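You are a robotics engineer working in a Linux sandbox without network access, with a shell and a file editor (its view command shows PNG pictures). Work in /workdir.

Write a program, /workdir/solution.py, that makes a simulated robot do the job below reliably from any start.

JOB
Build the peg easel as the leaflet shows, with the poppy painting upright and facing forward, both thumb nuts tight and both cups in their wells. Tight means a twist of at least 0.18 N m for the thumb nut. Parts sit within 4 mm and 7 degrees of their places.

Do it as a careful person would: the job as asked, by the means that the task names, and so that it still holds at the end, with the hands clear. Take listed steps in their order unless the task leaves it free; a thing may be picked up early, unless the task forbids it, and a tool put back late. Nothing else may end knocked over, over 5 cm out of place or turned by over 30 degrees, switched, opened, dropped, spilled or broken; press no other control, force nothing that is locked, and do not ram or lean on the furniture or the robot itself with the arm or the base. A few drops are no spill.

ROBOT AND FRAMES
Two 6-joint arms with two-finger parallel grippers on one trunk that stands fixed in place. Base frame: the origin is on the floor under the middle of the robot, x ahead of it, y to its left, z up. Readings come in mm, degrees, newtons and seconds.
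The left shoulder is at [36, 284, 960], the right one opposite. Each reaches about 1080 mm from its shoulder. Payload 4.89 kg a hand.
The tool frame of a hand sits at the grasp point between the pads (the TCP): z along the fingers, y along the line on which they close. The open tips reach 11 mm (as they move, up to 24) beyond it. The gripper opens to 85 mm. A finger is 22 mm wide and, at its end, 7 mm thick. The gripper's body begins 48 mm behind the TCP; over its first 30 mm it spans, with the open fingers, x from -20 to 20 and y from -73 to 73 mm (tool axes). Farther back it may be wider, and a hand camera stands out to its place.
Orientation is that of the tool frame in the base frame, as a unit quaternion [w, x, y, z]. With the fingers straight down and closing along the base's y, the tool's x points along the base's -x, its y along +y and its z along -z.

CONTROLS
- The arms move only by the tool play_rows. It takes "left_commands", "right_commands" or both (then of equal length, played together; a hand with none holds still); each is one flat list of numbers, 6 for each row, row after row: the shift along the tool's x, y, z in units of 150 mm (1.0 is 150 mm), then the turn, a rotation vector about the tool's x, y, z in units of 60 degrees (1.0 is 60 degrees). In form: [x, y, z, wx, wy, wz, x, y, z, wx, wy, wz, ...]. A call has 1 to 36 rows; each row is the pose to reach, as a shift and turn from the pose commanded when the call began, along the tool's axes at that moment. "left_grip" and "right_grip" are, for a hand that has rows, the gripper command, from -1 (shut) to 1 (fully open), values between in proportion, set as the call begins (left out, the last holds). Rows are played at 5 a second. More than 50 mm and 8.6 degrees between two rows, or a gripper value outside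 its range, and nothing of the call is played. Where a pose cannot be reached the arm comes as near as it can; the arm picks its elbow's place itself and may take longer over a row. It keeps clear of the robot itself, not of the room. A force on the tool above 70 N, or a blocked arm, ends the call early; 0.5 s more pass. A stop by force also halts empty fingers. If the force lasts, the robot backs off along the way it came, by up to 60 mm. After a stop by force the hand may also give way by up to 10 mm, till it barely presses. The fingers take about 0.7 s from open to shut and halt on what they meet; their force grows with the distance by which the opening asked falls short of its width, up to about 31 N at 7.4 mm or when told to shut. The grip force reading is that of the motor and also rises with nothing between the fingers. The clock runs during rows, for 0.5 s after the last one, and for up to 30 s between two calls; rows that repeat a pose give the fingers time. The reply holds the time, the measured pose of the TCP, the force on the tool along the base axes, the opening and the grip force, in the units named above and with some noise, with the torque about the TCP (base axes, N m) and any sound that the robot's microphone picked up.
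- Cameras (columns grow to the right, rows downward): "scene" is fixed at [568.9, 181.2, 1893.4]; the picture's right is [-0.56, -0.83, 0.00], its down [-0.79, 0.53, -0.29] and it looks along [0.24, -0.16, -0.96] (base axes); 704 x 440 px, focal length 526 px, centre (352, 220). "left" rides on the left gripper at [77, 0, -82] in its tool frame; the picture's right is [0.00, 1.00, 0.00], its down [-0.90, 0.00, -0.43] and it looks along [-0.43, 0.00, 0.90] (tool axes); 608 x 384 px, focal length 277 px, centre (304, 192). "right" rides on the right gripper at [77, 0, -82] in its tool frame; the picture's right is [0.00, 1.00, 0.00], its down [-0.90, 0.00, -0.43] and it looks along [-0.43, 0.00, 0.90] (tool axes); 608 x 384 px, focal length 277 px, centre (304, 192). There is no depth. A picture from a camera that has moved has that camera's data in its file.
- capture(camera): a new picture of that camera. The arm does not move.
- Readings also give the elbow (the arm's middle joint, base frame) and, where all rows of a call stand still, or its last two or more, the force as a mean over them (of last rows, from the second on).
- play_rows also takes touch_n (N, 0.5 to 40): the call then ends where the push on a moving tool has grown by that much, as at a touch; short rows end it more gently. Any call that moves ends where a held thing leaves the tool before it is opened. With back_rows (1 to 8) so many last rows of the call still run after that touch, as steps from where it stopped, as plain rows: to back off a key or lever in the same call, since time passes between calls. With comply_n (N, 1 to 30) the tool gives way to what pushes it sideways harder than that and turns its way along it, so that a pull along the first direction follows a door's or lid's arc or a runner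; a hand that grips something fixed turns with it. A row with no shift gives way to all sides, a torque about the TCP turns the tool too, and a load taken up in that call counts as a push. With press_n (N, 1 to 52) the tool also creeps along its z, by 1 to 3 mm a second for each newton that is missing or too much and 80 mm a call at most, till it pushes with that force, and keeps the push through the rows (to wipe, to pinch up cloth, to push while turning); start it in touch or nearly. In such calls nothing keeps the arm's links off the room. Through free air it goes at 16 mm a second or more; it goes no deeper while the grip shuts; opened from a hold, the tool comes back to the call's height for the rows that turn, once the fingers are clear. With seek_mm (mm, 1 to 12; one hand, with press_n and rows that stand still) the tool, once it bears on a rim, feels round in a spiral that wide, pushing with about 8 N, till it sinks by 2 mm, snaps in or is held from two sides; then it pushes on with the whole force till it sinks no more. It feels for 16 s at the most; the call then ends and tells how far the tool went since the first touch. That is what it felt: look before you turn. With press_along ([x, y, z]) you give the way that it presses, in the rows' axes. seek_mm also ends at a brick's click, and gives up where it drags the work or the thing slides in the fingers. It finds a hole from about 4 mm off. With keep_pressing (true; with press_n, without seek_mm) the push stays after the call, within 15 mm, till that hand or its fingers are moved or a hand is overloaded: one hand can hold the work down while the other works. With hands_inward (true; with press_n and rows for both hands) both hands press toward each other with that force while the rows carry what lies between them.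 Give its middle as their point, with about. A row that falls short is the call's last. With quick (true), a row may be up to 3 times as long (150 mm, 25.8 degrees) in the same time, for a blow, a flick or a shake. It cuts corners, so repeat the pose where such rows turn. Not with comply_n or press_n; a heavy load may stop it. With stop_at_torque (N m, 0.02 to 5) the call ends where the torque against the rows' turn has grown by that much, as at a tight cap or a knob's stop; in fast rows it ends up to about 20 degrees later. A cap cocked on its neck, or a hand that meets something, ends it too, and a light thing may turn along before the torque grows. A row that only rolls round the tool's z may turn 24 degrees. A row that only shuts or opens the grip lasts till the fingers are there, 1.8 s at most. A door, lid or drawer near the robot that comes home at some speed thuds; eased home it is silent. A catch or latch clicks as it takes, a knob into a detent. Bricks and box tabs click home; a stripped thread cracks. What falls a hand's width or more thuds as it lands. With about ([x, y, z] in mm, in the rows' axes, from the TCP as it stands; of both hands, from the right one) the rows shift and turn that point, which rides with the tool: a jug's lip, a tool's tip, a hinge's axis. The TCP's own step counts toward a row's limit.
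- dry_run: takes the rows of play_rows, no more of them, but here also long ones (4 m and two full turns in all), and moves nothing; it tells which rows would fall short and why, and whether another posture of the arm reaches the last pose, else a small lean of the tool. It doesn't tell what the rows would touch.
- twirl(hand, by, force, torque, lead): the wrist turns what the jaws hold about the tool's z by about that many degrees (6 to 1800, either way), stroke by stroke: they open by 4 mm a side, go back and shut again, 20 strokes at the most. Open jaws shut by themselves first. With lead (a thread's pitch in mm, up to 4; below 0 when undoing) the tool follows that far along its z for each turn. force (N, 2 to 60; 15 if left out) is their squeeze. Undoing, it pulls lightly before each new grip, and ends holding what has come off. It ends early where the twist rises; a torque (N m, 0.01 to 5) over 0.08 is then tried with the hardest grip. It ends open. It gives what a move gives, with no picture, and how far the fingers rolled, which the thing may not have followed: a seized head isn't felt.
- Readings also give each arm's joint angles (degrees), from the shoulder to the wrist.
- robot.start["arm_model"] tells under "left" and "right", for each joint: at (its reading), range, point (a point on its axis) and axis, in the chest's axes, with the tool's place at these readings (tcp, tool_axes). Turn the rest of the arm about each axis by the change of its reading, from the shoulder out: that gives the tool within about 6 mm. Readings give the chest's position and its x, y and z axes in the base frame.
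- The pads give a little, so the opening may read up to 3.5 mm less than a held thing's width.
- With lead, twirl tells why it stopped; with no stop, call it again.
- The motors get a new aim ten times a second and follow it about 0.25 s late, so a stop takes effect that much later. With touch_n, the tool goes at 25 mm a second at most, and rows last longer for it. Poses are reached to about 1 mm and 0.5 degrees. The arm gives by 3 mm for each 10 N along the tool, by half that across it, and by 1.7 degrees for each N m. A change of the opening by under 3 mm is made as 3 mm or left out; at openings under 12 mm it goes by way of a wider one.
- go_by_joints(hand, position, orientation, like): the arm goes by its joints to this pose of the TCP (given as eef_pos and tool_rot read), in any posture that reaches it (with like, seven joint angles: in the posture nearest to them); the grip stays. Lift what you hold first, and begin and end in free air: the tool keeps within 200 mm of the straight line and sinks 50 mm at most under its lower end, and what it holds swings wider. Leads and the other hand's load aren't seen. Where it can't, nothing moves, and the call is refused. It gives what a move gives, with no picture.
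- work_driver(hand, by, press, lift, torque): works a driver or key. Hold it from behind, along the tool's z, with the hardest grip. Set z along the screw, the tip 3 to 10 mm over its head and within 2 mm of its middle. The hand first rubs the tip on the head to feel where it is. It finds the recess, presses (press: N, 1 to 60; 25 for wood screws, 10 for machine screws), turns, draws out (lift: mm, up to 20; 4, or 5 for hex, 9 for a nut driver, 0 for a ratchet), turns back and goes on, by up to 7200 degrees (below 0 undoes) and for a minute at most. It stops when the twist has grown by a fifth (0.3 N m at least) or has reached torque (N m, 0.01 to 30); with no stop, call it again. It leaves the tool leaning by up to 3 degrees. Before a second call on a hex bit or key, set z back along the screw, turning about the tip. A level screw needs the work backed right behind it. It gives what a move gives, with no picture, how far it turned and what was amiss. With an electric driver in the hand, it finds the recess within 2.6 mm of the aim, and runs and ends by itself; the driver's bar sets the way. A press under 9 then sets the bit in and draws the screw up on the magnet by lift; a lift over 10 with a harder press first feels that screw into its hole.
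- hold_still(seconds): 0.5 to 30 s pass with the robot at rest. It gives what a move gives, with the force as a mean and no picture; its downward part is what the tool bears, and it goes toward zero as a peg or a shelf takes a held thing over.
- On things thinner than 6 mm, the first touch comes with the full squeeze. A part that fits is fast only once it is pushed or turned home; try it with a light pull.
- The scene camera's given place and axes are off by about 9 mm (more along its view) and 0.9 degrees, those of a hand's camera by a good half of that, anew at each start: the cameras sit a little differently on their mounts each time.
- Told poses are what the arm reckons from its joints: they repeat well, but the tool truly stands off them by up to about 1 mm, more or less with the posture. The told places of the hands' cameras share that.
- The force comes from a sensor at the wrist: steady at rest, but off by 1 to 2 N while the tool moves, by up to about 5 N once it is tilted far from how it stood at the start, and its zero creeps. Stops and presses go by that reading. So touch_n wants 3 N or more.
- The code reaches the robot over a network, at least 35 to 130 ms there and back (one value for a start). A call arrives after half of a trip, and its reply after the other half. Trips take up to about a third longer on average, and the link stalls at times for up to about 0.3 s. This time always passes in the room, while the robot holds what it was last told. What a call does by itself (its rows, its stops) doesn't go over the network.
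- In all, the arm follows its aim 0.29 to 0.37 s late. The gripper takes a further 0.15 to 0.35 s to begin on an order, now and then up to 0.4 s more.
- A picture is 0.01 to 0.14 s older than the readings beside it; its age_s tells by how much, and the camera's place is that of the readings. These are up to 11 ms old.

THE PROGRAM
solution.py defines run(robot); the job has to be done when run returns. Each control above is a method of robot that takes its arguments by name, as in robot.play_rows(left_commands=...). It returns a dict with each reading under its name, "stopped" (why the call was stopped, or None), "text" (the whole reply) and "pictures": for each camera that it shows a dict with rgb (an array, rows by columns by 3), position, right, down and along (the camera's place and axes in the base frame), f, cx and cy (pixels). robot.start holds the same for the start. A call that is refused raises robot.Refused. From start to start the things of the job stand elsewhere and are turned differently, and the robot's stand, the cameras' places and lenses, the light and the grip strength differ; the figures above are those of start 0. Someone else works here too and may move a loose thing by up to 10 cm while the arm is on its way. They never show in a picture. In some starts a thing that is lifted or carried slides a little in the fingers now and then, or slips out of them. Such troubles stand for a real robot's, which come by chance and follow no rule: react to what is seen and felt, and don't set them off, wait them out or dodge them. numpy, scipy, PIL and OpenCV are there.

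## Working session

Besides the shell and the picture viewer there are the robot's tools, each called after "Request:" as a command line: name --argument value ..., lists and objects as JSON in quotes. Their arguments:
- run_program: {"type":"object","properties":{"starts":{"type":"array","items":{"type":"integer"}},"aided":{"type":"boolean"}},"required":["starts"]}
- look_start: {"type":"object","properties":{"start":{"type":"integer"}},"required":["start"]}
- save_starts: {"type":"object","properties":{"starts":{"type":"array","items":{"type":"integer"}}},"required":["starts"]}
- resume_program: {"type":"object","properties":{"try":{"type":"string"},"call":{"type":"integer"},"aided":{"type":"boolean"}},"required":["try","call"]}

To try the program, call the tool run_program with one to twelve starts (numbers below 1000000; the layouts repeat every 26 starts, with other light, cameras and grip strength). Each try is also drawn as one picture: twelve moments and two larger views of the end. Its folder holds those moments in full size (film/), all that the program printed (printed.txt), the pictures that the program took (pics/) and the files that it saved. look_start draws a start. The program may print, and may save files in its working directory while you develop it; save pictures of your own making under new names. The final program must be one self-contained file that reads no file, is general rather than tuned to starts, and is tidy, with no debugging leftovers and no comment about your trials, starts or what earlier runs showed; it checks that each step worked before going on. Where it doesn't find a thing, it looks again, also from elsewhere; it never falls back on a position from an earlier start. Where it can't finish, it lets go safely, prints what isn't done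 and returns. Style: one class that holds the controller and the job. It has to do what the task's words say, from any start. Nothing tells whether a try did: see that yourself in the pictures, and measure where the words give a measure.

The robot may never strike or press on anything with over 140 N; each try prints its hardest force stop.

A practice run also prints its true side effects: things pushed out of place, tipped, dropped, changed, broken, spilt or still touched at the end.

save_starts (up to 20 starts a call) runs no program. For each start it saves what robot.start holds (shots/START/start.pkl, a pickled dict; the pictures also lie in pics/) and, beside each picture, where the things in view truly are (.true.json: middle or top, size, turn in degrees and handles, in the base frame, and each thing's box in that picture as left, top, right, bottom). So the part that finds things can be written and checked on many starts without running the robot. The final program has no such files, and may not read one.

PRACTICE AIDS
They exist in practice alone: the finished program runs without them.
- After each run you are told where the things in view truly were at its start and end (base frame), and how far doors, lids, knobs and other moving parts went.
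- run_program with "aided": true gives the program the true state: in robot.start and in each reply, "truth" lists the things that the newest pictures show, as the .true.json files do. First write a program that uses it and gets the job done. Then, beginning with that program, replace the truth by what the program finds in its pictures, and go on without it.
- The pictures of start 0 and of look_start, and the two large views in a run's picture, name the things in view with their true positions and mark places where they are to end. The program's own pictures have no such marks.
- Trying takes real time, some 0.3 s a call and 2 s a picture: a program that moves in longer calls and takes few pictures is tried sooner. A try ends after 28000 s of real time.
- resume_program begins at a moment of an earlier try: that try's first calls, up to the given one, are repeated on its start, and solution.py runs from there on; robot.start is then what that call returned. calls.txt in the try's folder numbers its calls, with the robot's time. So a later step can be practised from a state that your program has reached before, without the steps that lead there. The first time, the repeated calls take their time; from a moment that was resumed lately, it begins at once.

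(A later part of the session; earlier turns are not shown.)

```bash
cd /workdir; cat src/10_head.py src/20_arm.py
```

```text
"""Builds the peg easel of the leaflet with two arms, their hand cameras and their force sensors.

Lengths are in mm, angles in degrees, poses are 4 x 4 matrices. The base is first set with its front
to the robot, for the uprights and the pegs, and then turned round, so that its top leans into reach.
Parts are found by fitting the edges of their models to the pictures.
"""
from functools import lru_cache
from itertools import islice, product
from types import SimpleNamespace as Record

import cv2
import numpy as np
from scipy.sparse.csgraph import dijkstra
from scipy.spatial.transform import Rotation

EYE = np.eye(4)
UP = np.array([0.0, 0.0, 1.0])
SIDES = {"left": 1, "right": -1}
OTHER = {"left": "right", "right": "left"}


# ---------------------------------------------------------------- poses

def shift(x=0.0, y=0.0, z=0.0):
    pose = np.eye(4)
    pose[:3, 3] = x, y, z
    return pose


def spin(vector):
    pose = np.eye(4)
    pose[:3, :3] = Rotation.from_rotvec(np.radians(vector)).as_matrix()
    return pose


def turn(axis, degrees):
    return spin(np.eye(3)["xyz".index(axis)] * degrees)


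def twist(vector):
    return shift(*vector[:3]) @ spin(vector[3:])


def untwist(pose):
    return np.r_[pose[:3, 3], np.degrees(Rotation.from_matrix(pose[:3, :3]).as_rotvec())]


def inverse(pose):
    return np.linalg.inv(pose)


def carry(pose, points):
    return np.asarray(points, float) @ pose[:3, :3].T + pose[:3, 3]


def length(vectors):
    return np.linalg.norm(vectors, axis=-1)


def unit(vectors):
    vectors = np.asarray(vectors, float)
    return vectors / np.maximum(length(vectors), 1e-9)[..., None]


def frame(origin, z, y):
    """The pose at origin with this z axis, and its y axis as near to y as can be."""
    pose = np.eye(4)
    z = unit(z)
    x = unit(np.cross(y, z))
    pose[:3] = np.c_[x, np.cross(z, x), z, origin]
    return pose


def angle(a, b):
    return np.degrees(np.arccos(np.clip(unit(a) @ unit(b), -1, 1)))


def apart(a, b):
    """Distance and angle between two poses."""
    step = untwist(inverse(a) @ b)
    return length(step[:3]), length(step[3:])


DOWN = turn("y", 180)


# ---------------------------------------------------------------- solids

def box(low, high, place=EYE):
    low, high = np.array(low, float), np.array(high, float)
    return place @ shift(*(low + high) / 2), (high - low) / 2


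def rod(bottom, top, radius, place=EYE):
    return place @ shift(z=(bottom + top) / 2), np.array([radius, radius, (top - bottom) / 2])


def dots(points):
    """Points as balls: rows of centre and radius."""
    return np.c_[points, np.zeros(len(points))]


def ring(radius, count):
    """Points, tangents and outward normals of a circle about z."""
    a = (np.arange(count) + 0.5) * 2 * np.pi / count
    out = np.c_[np.cos(a), np.sin(a), 0 * a]
    return out * radius, np.cross(UP, out), out


def round_hole(place, diameter):
    points, tangents, out = ring(diameter / 2, 12 if diameter < 20 else 28)
    return carry(place, points), tangents @ place[:3, :3].T, -out @ place[:3, :3].T, place[:3, 2]


def square_hole(place, width, depth):
    points, tangents = [], []
    for quarter, (half, off) in enumerate([(width / 2, depth / 2), (depth / 2, width / 2)] * 2):
        side = place @ turn("z", 90 * quarter)
        points.append(carry(side, [[t * half, -off, 0] for t in (-0.7, -0.25, 0.25, 0.7)]))
        tangents.append(np.tile(side[:3, 0], (4, 1)))
    points, tangents = np.vstack(points), np.vstack(tangents)
    return points, tangents, np.cross(place[:3, 2], tangents), place[:3, 2]


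def box_edges(place, half):
    """Rows of point, tangent, both face normals and both face widths along the edges of a box."""
    rows = []
    for k in range(3):
        i, j = (k + 1) % 3, (k + 2) % 3
        count = int(np.clip(half[k] / 2, 3, 44))
        for a, b in ((-1, -1), (-1, 1), (1, -1), (1, 1)):
            for t in (np.arange(count) + 0.5) / count * 2 - 1:
                point = np.zeros(3)
                point[[k, i, j]] = t * (half[k] - 1), a * half[i], b * half[j]
                rows.append(np.r_[carry(place, point), place[:3, k], a * place[:3, i], b * place[:3, j],
                                  2 * half[j], 2 * half[i]])
    return np.array(rows)


def rod_edges(place, half, eye):
    """The same rows for the rims of a rod and for its sides as seen from eye."""
    radius, height = half[0], half[2]
    points, tangents, out = ring(radius, 24 if radius > 5 else 8)
    sizes = np.tile([2 * height, 2 * radius], (len(out), 1))
    rows = [np.c_[points + s * height * UP, tangents, out, 0 * out + s * UP, sizes] for s in (-1, 1)]
    eye = carry(inverse(place), eye)
    if length(eye[:2]) > radius * 1.05:
        for s in (-1, 1):
            a = np.arctan2(eye[1], eye[0]) + s * np.arccos(radius / length(eye[:2]))
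            side = np.array([np.cos(a), np.sin(a), 0])
            to_eye = unit(eye * [1, 1, 0] - radius * side)
            rows += [np.r_[radius * side + z * UP, UP, side + to_eye, side - to_eye, 99, 99][None]
                     for z in np.linspace(1.5 - height, height - 1.5, int(0.8 * height)) if height > 2.5]
    rows = np.vstack(rows)
    rows[:, :12] = (rows[:, :12].reshape(-1, 4, 3) @ place[:3, :3].T).reshape(-1, 12)
    rows[:, :3] += place[:3, 3]
    return rows


def crossing(points, eye, place, half, is_rod=False):
    """At which shares of their way to eye the points enter a solid and leave it."""
    back = inverse(place)
    start = carry(back, points)
    way = carry(back, eye) - start
    way[np.abs(way) < 1e-9] = 1e-9
    a, b = (-half - start) / way, (half - start) / way
    enter, leave = np.minimum(a, b).max(1), np.maximum(a, b).min(1)
    if is_rod:
        square = (way[:, :2] ** 2).sum(1)
        middle = -(start[:, :2] * way[:, :2]).sum(1) / square
        chord = np.sqrt(np.maximum(middle ** 2 - ((start[:, :2] ** 2).sum(1) - half[0] ** 2) / square, 0))
        enter, leave = np.maximum(enter, middle - chord), np.minimum(leave, middle + chord)
    return np.maximum(enter, 0), np.minimum(leave, 1)


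def hidden(points, eye, place, half, is_rod=False):
    """Which points the solid hides from eye."""
    return np.less(*crossing(points, eye, place, half - 0.25, is_rod))


def gleaming(points, eye, up):
    """Which points are hidden by a cup where it looks grey: in its mouth and where it mirrors what is above."""
    enter, leave = crossing(points, eye, *CUP.solids[0])
    surface, sight = points + leave[:, None] * (eye - points), unit(points - eye)
    normals = np.where(np.abs(surface[:, 2:] - 15) > 14.9, UP, unit(surface * [1, 1, 0]))
    mirrored = sight - 2 * (sight * normals).sum(1)[:, None] * normals
    return (enter < leave) & ((surface[:, 2] > 29.9) | ((mirrored * up).sum(1) > 0))


def distances(points, place, half, is_rod=False):
    """Distances from a solid's surface, negative inside."""
    local = np.abs((points - place[:3, 3]) @ place[:3, :3])
    over = np.stack([length(local[..., :2]) - half[0], local[..., 2] - half[2]], -1) if is_rod else local - half
    return length(np.maximum(over, 0)) + np.minimum(over.max(-1), 0)


def resting(attitude, cloud, middle):
    """The pose in this attitude that has middle over the origin and the lowest point of cloud at height 0."""
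    return shift(*-carry(attitude, middle)[:2], -carry(attitude, cloud)[:, 2].min()) @ attitude


def shape(name, boxes=(), rods=(), holes=(), rests=(EYE,), lays=(), twins=(EYE,), colour="wood", enough=0.68):
    """A model: its solids, the edges that a picture shows, how it may be found lying (best first), how else
    it can be laid and its equivalent poses."""
    edges, cloud = [np.zeros((0, 14))], []
    for k, (place, half) in enumerate(boxes):
        rows = box_edges(place, half)
        for other in list(boxes[:k]) + list(boxes[k + 1:]):
            rows = rows[distances(rows[:, :3], *other) > 0.3]
        edges.append(rows)
        cloud += [rows[::3, :3], carry(place, half * (np.indices((2, 2, 2)).reshape(3, -1).T * 2 - 1))]
    for place, half in rods:
        cloud += [carry(place, ring(half[0], 12)[0] + z * half[2] * UP) for z in (-1, 0, 1)]
    cloud = np.vstack(cloud)
    middle = (cloud.min(0) + cloud.max(0)) / 2
    rests, lays = ([resting(attitude, cloud, middle) for attitude in group] for group in (rests, [rests[0], *lays]))
    return Record(name=name, boxes=boxes, rods=rods, holes=holes, edges=np.vstack(edges), cloud=cloud, middle=middle,
                  radius=length(cloud - middle).max(), rests=rests, lays=lays, twins=twins, colour=colour,
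                  round=not boxes, solids=[(*s, False) for s in boxes] + [(*s, True) for s in rods], grasps=[],
                  enough=enough)


def outline(model, eye, focal):
    """Points, tangents, outward directions and kinds (0 crease, 1 silhouette, 2 hole) of the visible edges."""
    rows = np.vstack([model.edges] + [rod_edges(place, half, eye) for place, half in model.rods])
    is_open = model is CUP and unit(eye - 30 * UP)[2] > 0.3
    rows = rows[rows[:, 2] < 23] if is_open else rows
    sight = eye - rows[:, :3]
    facing = np.c_[(sight * rows[:, 6:9]).sum(1), (sight * rows[:, 9:12]).sum(1)]
    pixels = focal * facing * rows[:, 12:] / (sight ** 2).sum(1)[:, None]
    seen = (facing > 0).any(1) & ~((facing > 0).all(1) & (pixels.min(1) < 2.5))
    rows, facing = rows[seen], facing[seen]
    parts = [(rows[:, :3], rows[:, 3:6], rows[:, 6:9] + rows[:, 9:12], 1 - (facing > 0).all(1))]
    for points, tangents, out, normal in model.holes:
        if unit(eye - points[0]) @ normal > 0.3:
            parts.append((points, tangents, out, np.full(len(points), 2)))
    points, tangents, out, kinds = (np.concatenate(p) for p in zip(*parts))
    seen = ~np.any([hidden(points, eye, *solid) for solid in model.solids], axis=0)
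    if model is CUP:
        points[kinds < 2, :2] *= 0.962 + 0.0028 * points[kinds < 2, 2:]
    if is_open:
        floor, along, outward = ring(15.45, 28)
        inside = length((floor + (eye - floor) * 29 / (eye[2] - 1))[:, :2]) < 14.5
        seen = np.r_[seen & ((kinds == 2) | (inside.sum() < 9)), inside]
        parts = (points, tangents, out, kinds), (floor + UP, along, outward, np.zeros(len(floor), int))
        points, tangents, out, kinds = (np.concatenate(p) for p in zip(*parts))
    return points[seen], tangents[seen], out[seen], kinds[seen]


# ---------------------------------------------------------------- the hand

LENS = frame([76.6, 0, -81.6], [-0.4302, 0, 0.9027], [-0.9027, 0, -0.4302])
SIGHT = frame([0, 0, 12], [0, 0, 12] - LENS[:3, 3], [0, 1, 0])
COMPLIANCE = np.array([0.15, 0.15, 0.3])


def tip(gap):
    """How far the fingertips reach beyond the TCP at this opening."""
    return np.sqrt(57.15 ** 2 - (gap / 2 - 6) ** 2) - 33.15


@lru_cache(maxsize=None)
def hand_balls(gap):
    """Rows of centre and radius of balls that fill the hand, in the tool frame."""
    y, z = gap / 2, tip(gap)
    knuckle = -68 - 20 * (gap / 85) ** 2
    finger = [(x, y + 3.5, z - d, 3.5) for x in (-7.5, 0, 7.5) for d in (3.5, 11, 19, 27, 34)]
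    finger += [(x, y + t, z, 0) for x in (-11, 11) for t in (0, 7)]
    finger += [(x, y + 7.5, z - d, 6) for x in (-5, 5) for d in (13, 23, 33)]
    finger += [(x, y + 10, z - 48, 11) for x in (-9, 9)] + [(x, y / 2 + 11, z / 2 - 65, 11) for x in (-9, 9)]
    finger += [(0, y + 23, z - 52, 13), (0, y / 2 + 40, (z - 52 + knuckle) / 2, 14), (0, 56, knuckle, 14),
               (0, 13, -68, 21), (0, 22, -88, 22), (84, 7, -98, 19)]
    finger = np.array(finger, float)
    body = [(0, 0, -d, 42) for d in (122, 148, 175, 205)] + [(0, 0, -242, 50), (0, 0, -265, 48),
                                                             (-44, 0, -102, 25), (55, 0, -115, 10)]
    return np.vstack([finger, finger * [1, -1, 1, 1], body])


def span(gap):
    """Points in the space between the fingers, in the tool frame."""
    return np.array([(0, y * gap, tip(gap) - d) for y in (-0.3, -0.1, 0.1, 0.3) for d in (6, 22, 38)])


# Shares of the shoulder, the elbow and the wrist's three corners in a ball's centre, and its radius.
ARM_BALLS = np.array([(1 - t, t, -1, 1, 0, 70) for t in (0.3, 0.5, 0.7, 0.85, 1)]
                     + [(0, 1 - t, t, 0, 0, 62 - 16 * t) for t in np.linspace(0, 1, 10)]
                     + [(0, 0, 1 - t, t, 0, 50) for t in (-0.2, 0.3, 0.65, 1)]
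                     + [(0, 0, 0, 1 - t, t, 48) for t in (-0.25, 0.5)])


def finger_mask(gap, lens, picture):
    """Where a hand's picture shows its own fingers."""
    y, z = gap / 2, tip(gap)
    pieces = [[(11.5, y - 0.3, z + 0.5), (11.5, y + 8, z + 0.5), (11.5, y - 0.3, z - 38), (11.5, y + 8, z - 38)],
              [(11, y + 2, z - 6), (11, y + 14, z - 6), (11, y + 2, z - 45), (11, y + 16, z - 45)],
              [(20, y + 1, z - 38), (20, y + 18, z - 38), (20, 2, -70), (20, 22, -70)],
              [(15, y + 8, z - 38), (15, y + 33, z - 43), (15, 70, -72), (15, y + 8, z - 60)]]
    mask = np.zeros(picture.rgb.shape[:2], np.uint8)
    for piece in pieces:
        corners = np.vstack([piece, np.array(piece) * [-1, 1, 1]])
        for side in (1, -1):
            pixels = project(picture, lens, corners * [1, side, 1])[0]
            cv2.fillConvexPoly(mask, cv2.convexHull(np.int32(np.round(pixels))), 1)
    return mask


def pinch(point, tilt, width, place=EYE, cost=0.0):
    """Both grasps whose fingertips end at point, closing along y and leaning by tilt from -z, in the axes of place."""
    tool = place @ shift(*point) @ turn("y", 180 + tilt) @ shift(z=-tip(width))
    return [Record(pose=tool @ turn("z", roll), width=width, cost=cost) for roll in (0, 180)]


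def pinches(place, width, depth, spots, tilts):
    """Grasps on a bar along place's x whose top is at place; spots and tilts map values to their costs."""
    grasps = []
    for spot, spot_cost in spots.items():
        for tilt, tilt_cost in tilts.items():
            sin = np.sin(np.radians(tilt))
            point = [spot - min(depth, 20) / 2 * sin, 0, 11 * abs(sin) - depth]
            grasps += pinch(point, tilt, width, place, spot_cost + tilt_cost)
    return grasps


def leaning(*tilts, each=0.03):
    return {sign * tilt: each * tilt for tilt in tilts for sign in (1, -1)}


# ---------------------------------------------------------------- the kit

LEAN = 12.0
MAST = shift(0, 14.6, 55) @ turn("x", -LEAN)
SOCKET_DEPTH = 36.0
PEG_HEAD = 17.4
BOARD_THICKNESS = 6.0
THREAD_LENGTH, THREAD_PITCH = 7.0, 1.0
NUT_TORQUE = 0.27
NUT_OPENING, LEDGE_OPENING = 34, 68
STROKE = 167.0
STEEP, LEVEL = (45, 60, 72), (65, 80, 90)
ALL_ROUND = [turn("z", a) for a in range(0, 360, 15)]
ON_END = [turn("y", 90), turn("y", -90)]

BASE = shape(
    "base",
    [box((-110, -19, -44.5), (110, 19, 0), MAST), box((-110, -102.5, 16), (110, -54.5, 30))]
    + [box((x - 10.6, -102, 0), (x + 10.6, 102, 16)) for x in (-89.8, 89.8)],
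    holes=[square_hole(MAST @ shift(x), 20.7, 16.6) for x in (-60, 60)]
    + [round_hole(shift(x, -78.5, 30), 34.6) for x in (-45, 45)])
< truncated lines 349-484 >
...5) & (joints < arm.limits[:, 1] - 2.5)).all(-1)
        allowed &= (joints[..., 2] < 145) & (joints[..., 3] > 25) & (joints[..., 4] > 24) & (joints[..., 4] < 140)
        return joints, np.where(allowed, arm.upper + arm.fore - span - 3, -99.0)

    def skeleton(self, side, joints):
        """The tool's poses at these joint angles, and the ends of the arm's links."""
        arm, sign = self.links[side], SIDES[side]
        heading, shoulder, elbow, pitch, swing, roll = np.radians(joints).T[..., None]
        ahead = np.cos(heading) * [1, 0, 0] - sign * np.sin(heading) * [0, 1, 0]
        across = np.cos(heading) * [0, 1, 0] + sign * np.sin(heading) * [1, 0, 0]
        upper, fore, link, normal = (np.sin(a) * ahead + np.cos(a) * UP for a in (
            shoulder, shoulder + elbow, shoulder + elbow - pitch + np.pi / 2, shoulder + elbow - pitch + np.pi))
        bend = arm.root + arm.upper * upper
        end = bend + arm.fore * fore
        knuckle = end + arm.offset * across
        z = np.sin(swing) * normal - sign * np.cos(swing) * across
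        out = np.cos(swing) * normal + sign * np.sin(swing) * across
        x, y = -np.cos(roll) * link - np.sin(roll) * out, sign * (np.cos(roll) * out - np.sin(roll) * link)
        poses = np.tile(EYE, z.shape[:-1] + (1, 1))
        poses[..., :3, :] = np.stack([x, y, z, knuckle + arm.wrist * link + arm.hand * z], -1)
        return poses, np.stack([arm.root + 0 * bend, bend, end, knuckle, knuckle + arm.wrist * link], -2)

    def arm_balls(self, side, pose):
        """Balls that fill the arm behind the hand."""
        ends = self.skeleton(side, self.solve_joints(side, pose)[0])[1]
        return np.c_[ARM_BALLS[:, :5] @ ends, ARM_BALLS[:, 5]]

    # ------------------------------------------------------------ readings and calls

    def tool(self, side):
        pose = shift(*self.reading[side + "_eef_pos"])
        pose[:3, :3] = Rotation.from_quat(np.roll(self.reading[side + "_tool_rot"], -1)).as_matrix()
        return pose

    def gap(self, side):
        return float(np.clip(self.reading[side + "_finger_gap"], 0, 85))

    def force(self, side):
        return np.array(self.reading[side + "_force"], float)

    def call(self, control, **arguments):
        try:
            reply = getattr(self.robot, control)(**arguments)
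        except self.robot.Refused as refusal:
            raise Setback(f"{control} was refused: {refusal}") from None
        self.reading.update(reply)
        for side, thing in self.held.items():
            if thing:
                thing.pose = self.tool(side) @ thing.grip
        return reply

    def play(self, side, poses, gap=None, **options):
        """Plays tool poses as rows, in as many calls as it takes; tells why it stopped, if it did."""
        poses = list(poses)
        if gap is not None:
            options[side + "_grip"] = float(np.clip(gap / 42.5 - 1, -1, 1))
        while poses:
            rows = np.array([untwist(inverse(self.aim[side]) @ pose) for pose in poses[:36]])
            too_far = np.flatnonzero(length(rows[:, 3:]) > 100)
            rows = rows[:too_far[0]] if len(too_far) else rows
            commands = (rows / [150, 150, 150, 60, 60, 60]).ravel().tolist()
            reply = self.call("play_rows", **{side + "_commands": commands}, **options)
            self.aim[side], poses = poses[len(rows) - 1], poses[len(rows):]
            short = "out of reach" in reply["text"] and max(apart(self.tool(side), self.aim[side])) > 2
            stopped = "the arm leant on something" if "leant on" in reply["text"] else reply["stopped"]
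            if stopped or short or "press_n" in options or "comply_n" in options:
                self.aim[side] = self.tool(side)
            if stopped:
                return stopped
            if short:
                raise Setback(f"the {side} hand fell short of its goal")
        return None

    def line(self, side, goal, step=25.0, **options):
        """Moves the tool straight to goal, by step mm a row."""
        self.make_way(side, [goal])
        start = self.aim[side]
        way = untwist(inverse(start) @ goal)
        count = int(np.ceil(max(length(way[:3]) / step, length(way[3:]) / min(step / 3, 6), 0.5)))
        return self.play(side, [start @ twist(way * (k + 1) / count) for k in range(count)], **options)

    def ease(self, side, free):
        """Takes the push off a tool that has given way under it; free is the force that it read without a push."""
        tool = self.tool(side)
        push = (self.force(side) - free) @ tool[:3, :3]
        self.aim[side] = tool
        if length(push) > 4:
            self.aim[side] = tool @ shift(*-push * COMPLIANCE)
            self.play(side, [tool] * 2)
            self.aim[side] = self.tool(side)

    def set_gap(self, side, gap):
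        if gap == 0 or abs(gap - self.gap(side)) > 3:
            self.play(side, [self.aim[side]] * 2, gap)

    # ------------------------------------------------------------ clearance and free moves

    def body(self, side, pose, gap, load=None):
        """Balls that fill an arm with its tool at pose, and points of its load (a model and its grip)."""
        hand = hand_balls(round(gap))
        balls = [np.c_[carry(pose, hand[:, :3]), hand[:, 3]], self.arm_balls(side, pose)]
        if load:
            balls.append(dots(carry(pose @ load[1], load[0])))
        return np.vstack(balls)

    def load(self, side):
        thing = self.held[side]
        return thing and (carry(inverse(thing.pose), self.cloud(thing)), thing.grip)

    def family(self, thing):
        """A thing with all that is mounted on it."""
        return [thing] + [t for t in self.things if t.seat is not None and thing.model is BASE]

    def cloud(self, thing):
        return np.vstack([carry(self.where(t), t.model.cloud) for t in self.family(thing)])

    def where(self, thing):
        return thing.pose if thing.seat is None else self.base.pose @ thing.seat

    def room(self, balls, without=(), ground=1):
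        """The least distance of balls from the things, the leaflet and (times ground) the table and its boards."""
        centres, radii = balls[:, :3], balls[:, 3]
        height = centres[:, 2] - self.table.height
        before = np.maximum(self.table.near - centres[:, 0], 0) if self.table.near else 0
        least = ground * (np.where(before > 0, np.hypot(np.maximum(height, 0), before), height) - radii).min()
        if self.table.far:
            behind = (self.table.far + 0.55 * height - centres[:, 0]) * 0.87 - radii
            least = min(least, np.maximum(behind, height - 290 - radii).min())
        return self.room_among(balls, without, least, ground)

    def room_among(self, balls, without, least=50.0, ground=1):
        """The least distance of balls from the things, if it is under least."""
        centres, radii = balls[:, :3], balls[:, 3]
        for thing in self.things:
            if any(thing is t for t in without):
                continue
            pose = self.where(thing)
            near = length(centres - carry(pose, thing.model.middle)) - radii - thing.model.radius < least
            if near.any():
                for place, half, is_rod in thing.model.solids:
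                    gap = (distances(centres[near], pose @ place, half, is_rod) - radii[near]).min()
                    least = min(least, gap * (ground if thing.model is BOARD else 1))
        return least

    def other_arm(self, side, pose=None):
        """Balls for the other arm and its load, where it is or with its tool at pose."""
        other = OTHER[side]
        balls = self.body(other, self.aim[other] if pose is None else pose, self.gap(other), self.load(other))
        return balls[(balls[:, 3] > 10) | (np.arange(len(balls)) % 4 == 0)]

    def between(self, balls, other):
        """The least distance between the balls of two arms, less the berth that the robot gives to its big links."""
        some = balls[(balls[:, 3] > 10) | (np.arange(len(balls)) % 4 == 0)]
        mine, its = (radii + np.clip(2 * (radii - 42), 0, 30) for radii in (some[:, 3], other[:, 3]))
        return (length(some[:, None, :3] - other[:, :3]) - mine[:, None] - its).min()

    def free_room(self, side, pose, other, gap=None):
        """The clearance from everything else of an arm and what it holds, or the space between its empty fingers."""
        gap = self.gap(side) if gap is None else gap
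        balls = self.body(side, pose, gap, self.load(side) or (span(gap), EYE))
        return min(self.between(balls, other) - 15, self.room(balls, self.family(self.held[side]) if self.held[side] else ()))

    def arm_room(self, side, poses):
        """How far an arm stays from the other one with its tool at these poses."""
        other = self.other_arm(side)
        return min(self.between(self.body(side, pose, self.gap(side), self.load(side)), other) for pose in poses)

    def make_way(self, side, poses):
        """Sends the other arm aside if this one would come too near to it at one of these poses."""
        if self.arm_room(side, poses) < 10 and not self.park(OTHER[side]) and self.arm_room(side, poses) < 0:
            raise Setback("the arms block each other")

    def joint_leg(self, side, a, b, step):
        """Tool poses from joints a to joints b, easing in and out."""
        rough = self.skeleton(side, np.linspace(a, b, 9))[0]
        shifts = length(np.diff(rough[:, :3, 3], axis=0))
        turns = np.degrees(np.arccos(np.clip(((rough[1:, :3, :3] * rough[:-1, :3, :3]).sum((1, 2)) - 1) / 2, -1, 1)))
        count = int(np.ceil(8 * max(shifts.max() / step, turns.max() / min(step / 5, 7), 1 / 8)))
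        speeds = np.r_[0.35, 0.7, np.ones(count - 1), 0.7, 0.35]
        return self.skeleton(side, a + np.outer(np.cumsum(speeds) / speeds.sum(), b - a))[0]

    def corners(self, side, start, goal):
        """Poses by way of which the tool might get round what stands between start and goal."""
        a, b = self.solve_joints(side, [start, goal])[0]
        poses = [shift(z=h) @ pose @ shift(x, 0, -z) for pose in (start, goal)
                 for x, z, h in ((0, 45, 0), (0, 100, 0), (0, 90, 80), (50, 70, 0))]
        middles = list(self.skeleton(side, np.linspace(a, b, 5)[1:-1])[0])
        rests = [self.rest_pose(side) @ turn("z", roll) for roll in (0, 90, -90)]
        for pose in [start, goal] + middles + rests:
            inward = unit((self.links[side].root - pose[:3, 3]) * [1, 1, 0])
            moves = (50, 0), (120, 0), (200, 0), (280, 0), (110, 70), (200, 70), (290, 70), (260, 160), (40, 150)
            poses += [shift(*h * UP + d * inward) @ pose for h, d in moves]
        return poses

    def route(self, side, goal, margin=6):
        """Joint angles of the corners of a clear way to goal, or None. A load stays low and over the table if it can."""
        start, other, thing = self.aim[side], self.other_arm(side), self.held[side]
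        ends = [self.free_room(side, pose, other) for pose in (start, goal)]
        if self.solve_joints(side, goal)[1] < 0 or ends[1] < 0:
            return None

        def is_clear(pose):
            gone = length(pose[:3, 3] - [start[:3, 3], goal[:3, 3]])
            wanted = min(margin, *(0.8 * np.minimum(ends, 15) - 1 + margin / 130 * gone + 0.2 * np.minimum(ends, 0)))
            return self.free_room(side, pose, other) >= wanted

        def is_open(a, b):
            poses = self.joint_leg(side, a, b, 22)
            return all(is_clear(poses[k]) for k in sorted(range(len(poses)), key=lambda k: -((k + 1) & -(k + 1))))

        joints = self.solve_joints(side, [start, goal])[0]
        if is_open(*joints):
            return joints
        poses = self.corners(side, start, goal)
        poses = [start, goal] + [p for p, spare in zip(poses, self.solve_joints(side, poses)[1]) if spare > 0 and is_clear(p)]
        joints = self.solve_joints(side, poses)[0]
        costs = length((joints[:, None] - joints) * [1, 1, 0.6, 0.4, 0.4, 0.3]) + 4
        if thing:
            x, _, z = np.array([carry(pose @ thing.grip, thing.model.middle) for pose in poses]).T
            costs += np.clip(self.table.near + 50 - x, 0, 60) + 0.03 * (z - self.table.height)
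        tried = set()
        while len(tried) < 300:
            before = dijkstra(costs, indices=0, return_predecessors=True)[1]
            if before[1] < 0:
                return None
            way = [1]
            while way[0]:
                way.insert(0, before[way[0]])
            for leg in [leg for leg in zip(way, way[1:]) if leg not in tried]:
                tried.add(leg)
                if not is_open(*joints[list(leg)]):
                    costs[leg] = np.inf
                    break
            else:
                return joints[way]
        return None

    def travel(self, side, goal, gap=None):
        """Takes the tool to goal by a clear way, sending the other arm aside if need be."""
        if gap is not None and gap < self.gap(side):
            self.set_gap(side, gap)
            if self.gap(side) > gap + 5:
                self.draw_back(side, 85)
                raise Setback("something stands between the fingers")
        for margin, aside in ((20, False), (20, not self.held[OTHER[side]]), (6, False), (6, True)):
            if aside:
                self.park_other(side)
            way = self.route(side, goal, margin)
            if way is not None:
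                break
        else:
            raise Setback(f"no clear way for the {side} hand")
        self.follow(side, way)
        if gap is not None:
            self.set_gap(side, gap)

    def follow(self, side, way):
        """Moves an arm through the corners of a route."""
        for a, b in zip(way, way[1:]):
            stopped = self.play(side, self.joint_leg(side, a, b, 28 if self.held[side] else 42))
            if stopped:
                raise Setback(f"the {side} arm was stopped: {stopped}")
            miss = apart(self.tool(side), self.aim[side])[0]
            if miss > 2:
                meant, self.aim[side] = self.aim[side], self.tool(side)
                if miss > 15 or self.line(side, meant, step=8):
                    raise Setback(f"the {side} hand fell short of its goal")

    def rest_pose(self, side):
        return shift(500, 470 * SIDES[side], self.table.height + 300) @ DOWN

    def park(self, side):
        """Takes an arm aside; tells whether it is there."""
        goal = self.rest_pose(side)
        if apart(self.aim[side], goal)[0] < 12:
            return True
        for margin in (20, 6):
            way = self.route(side, goal, margin)
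            if way is not None:
                self.follow(side, way)
                return True
        return False

    def park_other(self, side):
        """Takes the other arm aside, and this one first if it is in the way."""
        if not self.park(OTHER[side]) and not (self.park(side) and self.park(OTHER[side])):
            raise Setback("the arms block each other")
```

```bash
cd /workdir; sed -n 345,430p src/10_head.py; sed -n 1,58p src/20_arm.py
```

```text
    [box((-110, -19, -44.5), (110, 19, 0), MAST), box((-110, -102.5, 16), (110, -54.5, 30))]
    + [box((x - 10.6, -102, 0), (x + 10.6, 102, 16)) for x in (-89.8, 89.8)],
    holes=[square_hole(MAST @ shift(x), 20.7, 16.6) for x in (-60, 60)]
    + [round_hole(shift(x, -78.5, 30), 34.6) for x in (-45, 45)])
UPRIGHT = shape(
    "upright", [box((-10, -8, 0), (10, 8, 240))], [rod(240, 270, 2.5)],
    [round_hole(turn("x", 90 * s) @ shift(0, 56 * s, 8), 7) for s in (1, -1)],
    rests=[turn("x", -90), turn("y", 90)], lays=[turn("y", 90)], twins=[EYE, turn("z", 180)])
LEDGE = shape(
    "ledge", [box((-110, -27, 0), (110, 27, 20)), box((-110, -27, 20), (110, -17.5, 29))],
    holes=[square_hole(shift(x, 11, z) @ turn("x", a), 20.7, 16.6) for x in (-60, 60) for z, a in ((20, 0), (0, 180))],
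    rests=[EYE, turn("x", 169), turn("x", 90), turn("x", -90)], lays=ON_END)
HOLDER = shape(
    "holder", [box((-80, -27, 9), (80, 27, 23)), box((-80, -27, 0), (80, -19.5, 9)), box((-80, 20, 0), (80, 27, 9))],
    holes=[square_hole(shift(x, 11, z) @ turn("x", a), 20.7, 16.6) for x in (-60, 60) for z, a in ((23, 0), (9, 180))],
    rests=[turn("x", a) for a in (0, 180, 90, -90)], lays=ON_END)
RAIL = shape(
    "rail", [box((-80, -12, 0), (80, 12, 16))],
    holes=[round_hole(shift(x, 0, z) @ turn("x", a), 8.6) for x in (-60, 60) for z, a in ((16, 0), (0, 180))],
    rests=[EYE, turn("x", 90)], lays=ON_END, twins=[EYE, turn("z", 180)])
PAINTING = shape("painting", [box((-90, -8, 0), (90, 8, 130))], colour="canvas", enough=0.35)
PEG = shape("peg", rods=[rod(0, PEG_HEAD, 7.7), rod(-23.5, 0, 2.7), rod(-26, -23.5, 1.7)],
            rests=[turn("y", 90), EYE, turn("y", 180)], twins=ALL_ROUND, colour="red", enough=0.5)
NUT = shape("nut", rods=[rod(5, 14, 12.7), rod(0, 5, 7.7)],
            holes=[round_hole(shift(z=14), 6), round_hole(turn("x", 180), 7.8)],
            rests=[EYE, turn("y", 40), turn("y", 90), turn("y", 180)], lays=[turn("y", 90)], twins=ALL_ROUND,
            colour="brass", enough=0.48)
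CUP = shape("cup", rods=[rod(0, 30, 16.6)], holes=[round_hole(shift(z=30), 34.1)],
            rests=[EYE, turn("y", 20), turn("y", 90)], lays=[turn("y", 90)], twins=ALL_ROUND, colour="metal",
            enough=0.55)
BLOCK = shape("peg block", [box((-40.5, -13, 0), (40.5, 13, 30))],
              holes=[round_hole(shift(x, 0, 30), 7) for x in (-27, 27)], enough=0.6)
RACK = shape("rack", [box((-60, y - 6, 0), (60, y + 6, 20)) for y in (-15, 15)])
BOARD = shape("parts board", [box((-150, -130, 0), (150, 130, BOARD_THICKNESS)),
                              box((140, -130, BOARD_THICKNESS), (150, 130, 18))], colour="board", enough=0.58)
STOCK = [(BASE, 1), (BOARD, 2), (LEDGE, 1), (HOLDER, 1), (PAINTING, 1), (UPRIGHT, 2), (RAIL, 1), (BLOCK, 1),
         (CUP, 2), (NUT, 2), (PEG, 2)]

BASE.grasps = (pinches(MAST, 38, 30, {0: 0}, leaning(0, 15, 30))
               + pinches(shift(0, -78.5, 30), 48, 20, {0: 1}, leaning(0, 15, 30, 45)))
UPRIGHT.grasps = pinches(frame([0, -8, 0], [0, -1, 0], [-1, 0, 0]), 20, 13.5,
                         {65: 0, 80: 0.3, 100: 0.8, 120: 1.5}, leaning(0, 8, 18, 30, each=0.02))
UPRIGHT.grasps += pinches(frame([10, 0, 0], [1, 0, 0], [0, -1, 0]), 16, 16, {80: 2, 110: 2.5}, leaning(0, 20, 40, each=0.02))
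for end in (1, -1):
    LEDGE.grasps += pinches(shift(z=20), 54, 17.5, {95 * end: 0}, {end * t: 0.01 * t for t in (20, 30, 40)})
LEDGE.grasps += pinches(shift(z=20), 54, 17.5, {0: 0}, leaning(0, 20))
HOLDER.grasps = pinches(shift(z=23), 54, 20, {0: 0, -15: 0.5, 15: 0.5}, leaning(0, 10, 20, 30))
RAIL.grasps = pinches(shift(z=16), 24, 13.5, {0: 0, -20: 0.5, 20: 0.5}, leaning(0, 15, 30))
for bar, (y, z, roll, width, depth) in (
        [(LEDGE, s) for s in ((0, 20, 0, 54, 17), (0, 0, 180, 54, 16), (-27, 14.5, 90, 29, 20), (27, 10, -90, 20, 20))]
        + [(HOLDER, s) for s in ((0, 23, 0, 54, 20), (0, 0, 180, 54, 20), (-27, 11.5, 90, 23, 20), (27, 11.5, -90, 23, 20))]
        + [(RAIL, s) for s in ((0, 16, 0, 24, 13.5), (-12, 8, 90, 16, 20))]):
    for end in (1, -1):
        bar.grasps += pinches(shift(0, y, z) @ turn("x", roll), width, depth, {end * (bar.cloud[:, 0].max() - 25): 4},
                              {end * 45: 0})
PAINTING.grasps = pinches(shift(z=130), 16, 17, {0: 0, -15: 0.5, 15: 0.5}, leaning(0, 10, 20, 30))
for tilt in (0, 20, 40, 55, 65, 80):
    PEG.grasps += pinch([min(11 * np.cos(np.radians(tilt)) - 6, 0.5) * (tilt > 45) - 2 * (25 < tilt < 45), 0, 3.5],
                        tilt, 16, cost=0.015 * tilt)
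for off, depth in product((0, -5, 5), (6, 4)):
    PEG.grasps += pinch([off, -4, -depth], 0, 44, turn("x", 90), cost=5 - depth / 2)
for (spot, width), tilt in product(((9, 16), (3, 16), (-3, 16), (-13, 5.4)), (70, 90, 110)):
    PEG.grasps += pinch([11 * abs(np.cos(np.radians(tilt))) - 5.5, 0, spot], tilt, width, cost=3 - spot / 15)
PEG.grasps += pinch([-3, 0, 8], 130, 16, cost=3)
NUT.grasps = pinch([0, 0, 3], 0, 26) + pinch([-8, 0, 9], 90, 26, cost=2) + pinch([0, 0, 11.5], 180, 26, cost=2)
for tilt, point in ((25, [-3, 0, 7.2]), (45, [-3, 0, 10.3]), (55, [-3, 0, 11.5]), (135, [-3, 0, 4])):
    NUT.grasps += pinch(point, tilt, 26, cost=1)
NUT_GRASP = pinch([0, 0, 5], 0, 26)[0].pose
for tilt in (0, 10, 20, 35, 50):
    sin = np.sin(np.radians(tilt))
    CUP.grasps += pinch([-8 * sin, 0, 14 + 8 * sin], tilt, 34, cost=0.03 * tilt)


# ---------------------------------------------------------------- pictures

def project(picture, lens, points):
    """Pixels and depths of points, seen from the pose lens."""
    local = (np.asarray(points, float) - lens[:3, 3]) @ lens[:3, :3]
    return picture.centre + picture.f * local[..., :2] / np.maximum(local[..., 2:], 1), local[..., 2]


def sample(image, pixels):
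    pixels = np.float32(pixels)
    return cv2.remap(image, pixels[..., 0], pixels[..., 1], cv2.INTER_CUBIC, borderMode=cv2.BORDER_REPLICATE)


class Setback(Exception):
    """A step did not work out."""


class EaselBuilder:
    def __init__(self, robot):
        self.robot = robot
        self.reading = dict(robot.start)
        self.random = np.random.default_rng(0)
        self.links = {side: self.measure_links(side) for side in SIDES}
        self.aim = {side: self.tool(side) for side in SIDES}
        self.mount = {side: np.eye(4) for side in SIDES}
        self.held = {side: None for side in SIDES}
        self.things, self.lost = [], []
        self.base = self.site = self.yaw = None
        self.doubt = 0
        self.tasks = self.leaflet()
        self.table = Record(height=740.0, near=None, far=None)

    # ------------------------------------------------------------ kinematics

    def measure_links(self, side):
        model = self.robot.start["arm_model"][side]
        point, across = np.array(model["point"], float), np.array(model["axis"][1], float)
        flat = point - np.outer(point @ across, across)
        down = np.array(model["tool_axes"][2], float)
        wrist = point[5] + unit(model["axis"][5]) * (unit(model["axis"][5]) @ (point[6] - point[5]))
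        return Record(root=point[0] + self.robot.start["chest position"], upper=length(flat[3] - flat[1]),
                      fore=length(flat[4] - flat[3]), offset=(wrist - point[0]) @ across,
                      wrist=length(wrist - point[5]), hand=(model["tcp"] - wrist) @ down,
                      limits=np.delete(np.array(model["range"], float), 2, axis=0))

    def solve_joints(self, side, poses):
        """Joint angles for tool poses, and how many mm of reach are to spare (negative: out of reach)."""
        arm, sign = self.links[side], SIDES[side]
        poses = np.asarray(poses)
        x, z = poses[..., :3, 0], poses[..., :3, 2]
        wrist = poses[..., :3, 3] - arm.hand * z - arm.root
        heading = np.arctan2(wrist[..., 1], wrist[..., 0])
        heading = heading - np.arcsin(np.clip(arm.offset / length(wrist[..., :2]), -1, 1))
        ahead = np.stack([np.cos(heading), np.sin(heading), 0 * heading], -1)
        across = np.cross(UP, ahead)
        link = unit(np.cross(z, across))
        end = wrist - arm.wrist * link
        out, up = (end * ahead).sum(-1), end[..., 2]
        span = np.hypot(out, up)
        elbow = np.arccos(np.clip((span ** 2 - arm.upper ** 2 - arm.fore ** 2) / (2 * arm.upper * arm.fore), -1, 1))
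        shoulder = np.arctan2(out, up) - np.arctan2(arm.fore * np.sin(elbow), arm.upper + arm.fore * np.cos(elbow))
        pitch = shoulder + elbow + np.pi / 2 - np.arctan2((link * ahead).sum(-1), link[..., 2])
        swing = np.arccos(np.clip(-sign * (z * across).sum(-1), -1, 1))
        roll = -sign * np.arctan2((np.cross(x, link) * z).sum(-1), -(link * x).sum(-1))
        joints = np.degrees(np.stack([-sign * heading, shoulder, elbow, pitch, swing, roll], -1))
        joints[..., 3] = (joints[..., 3] + 75) % 360 - 75
        allowed = ((joints > arm.limits[:, 0] + 2.5) & (joints < arm.limits[:, 1] - 2.5)).all(-1)
        allowed &= (joints[..., 2] < 145) & (joints[..., 3] > 25) & (joints[..., 4] > 24) & (joints[..., 4] < 140)
        return joints, np.where(allowed, arm.upper + arm.fore - span - 3, -99.0)

    def skeleton(self, side, joints):
```

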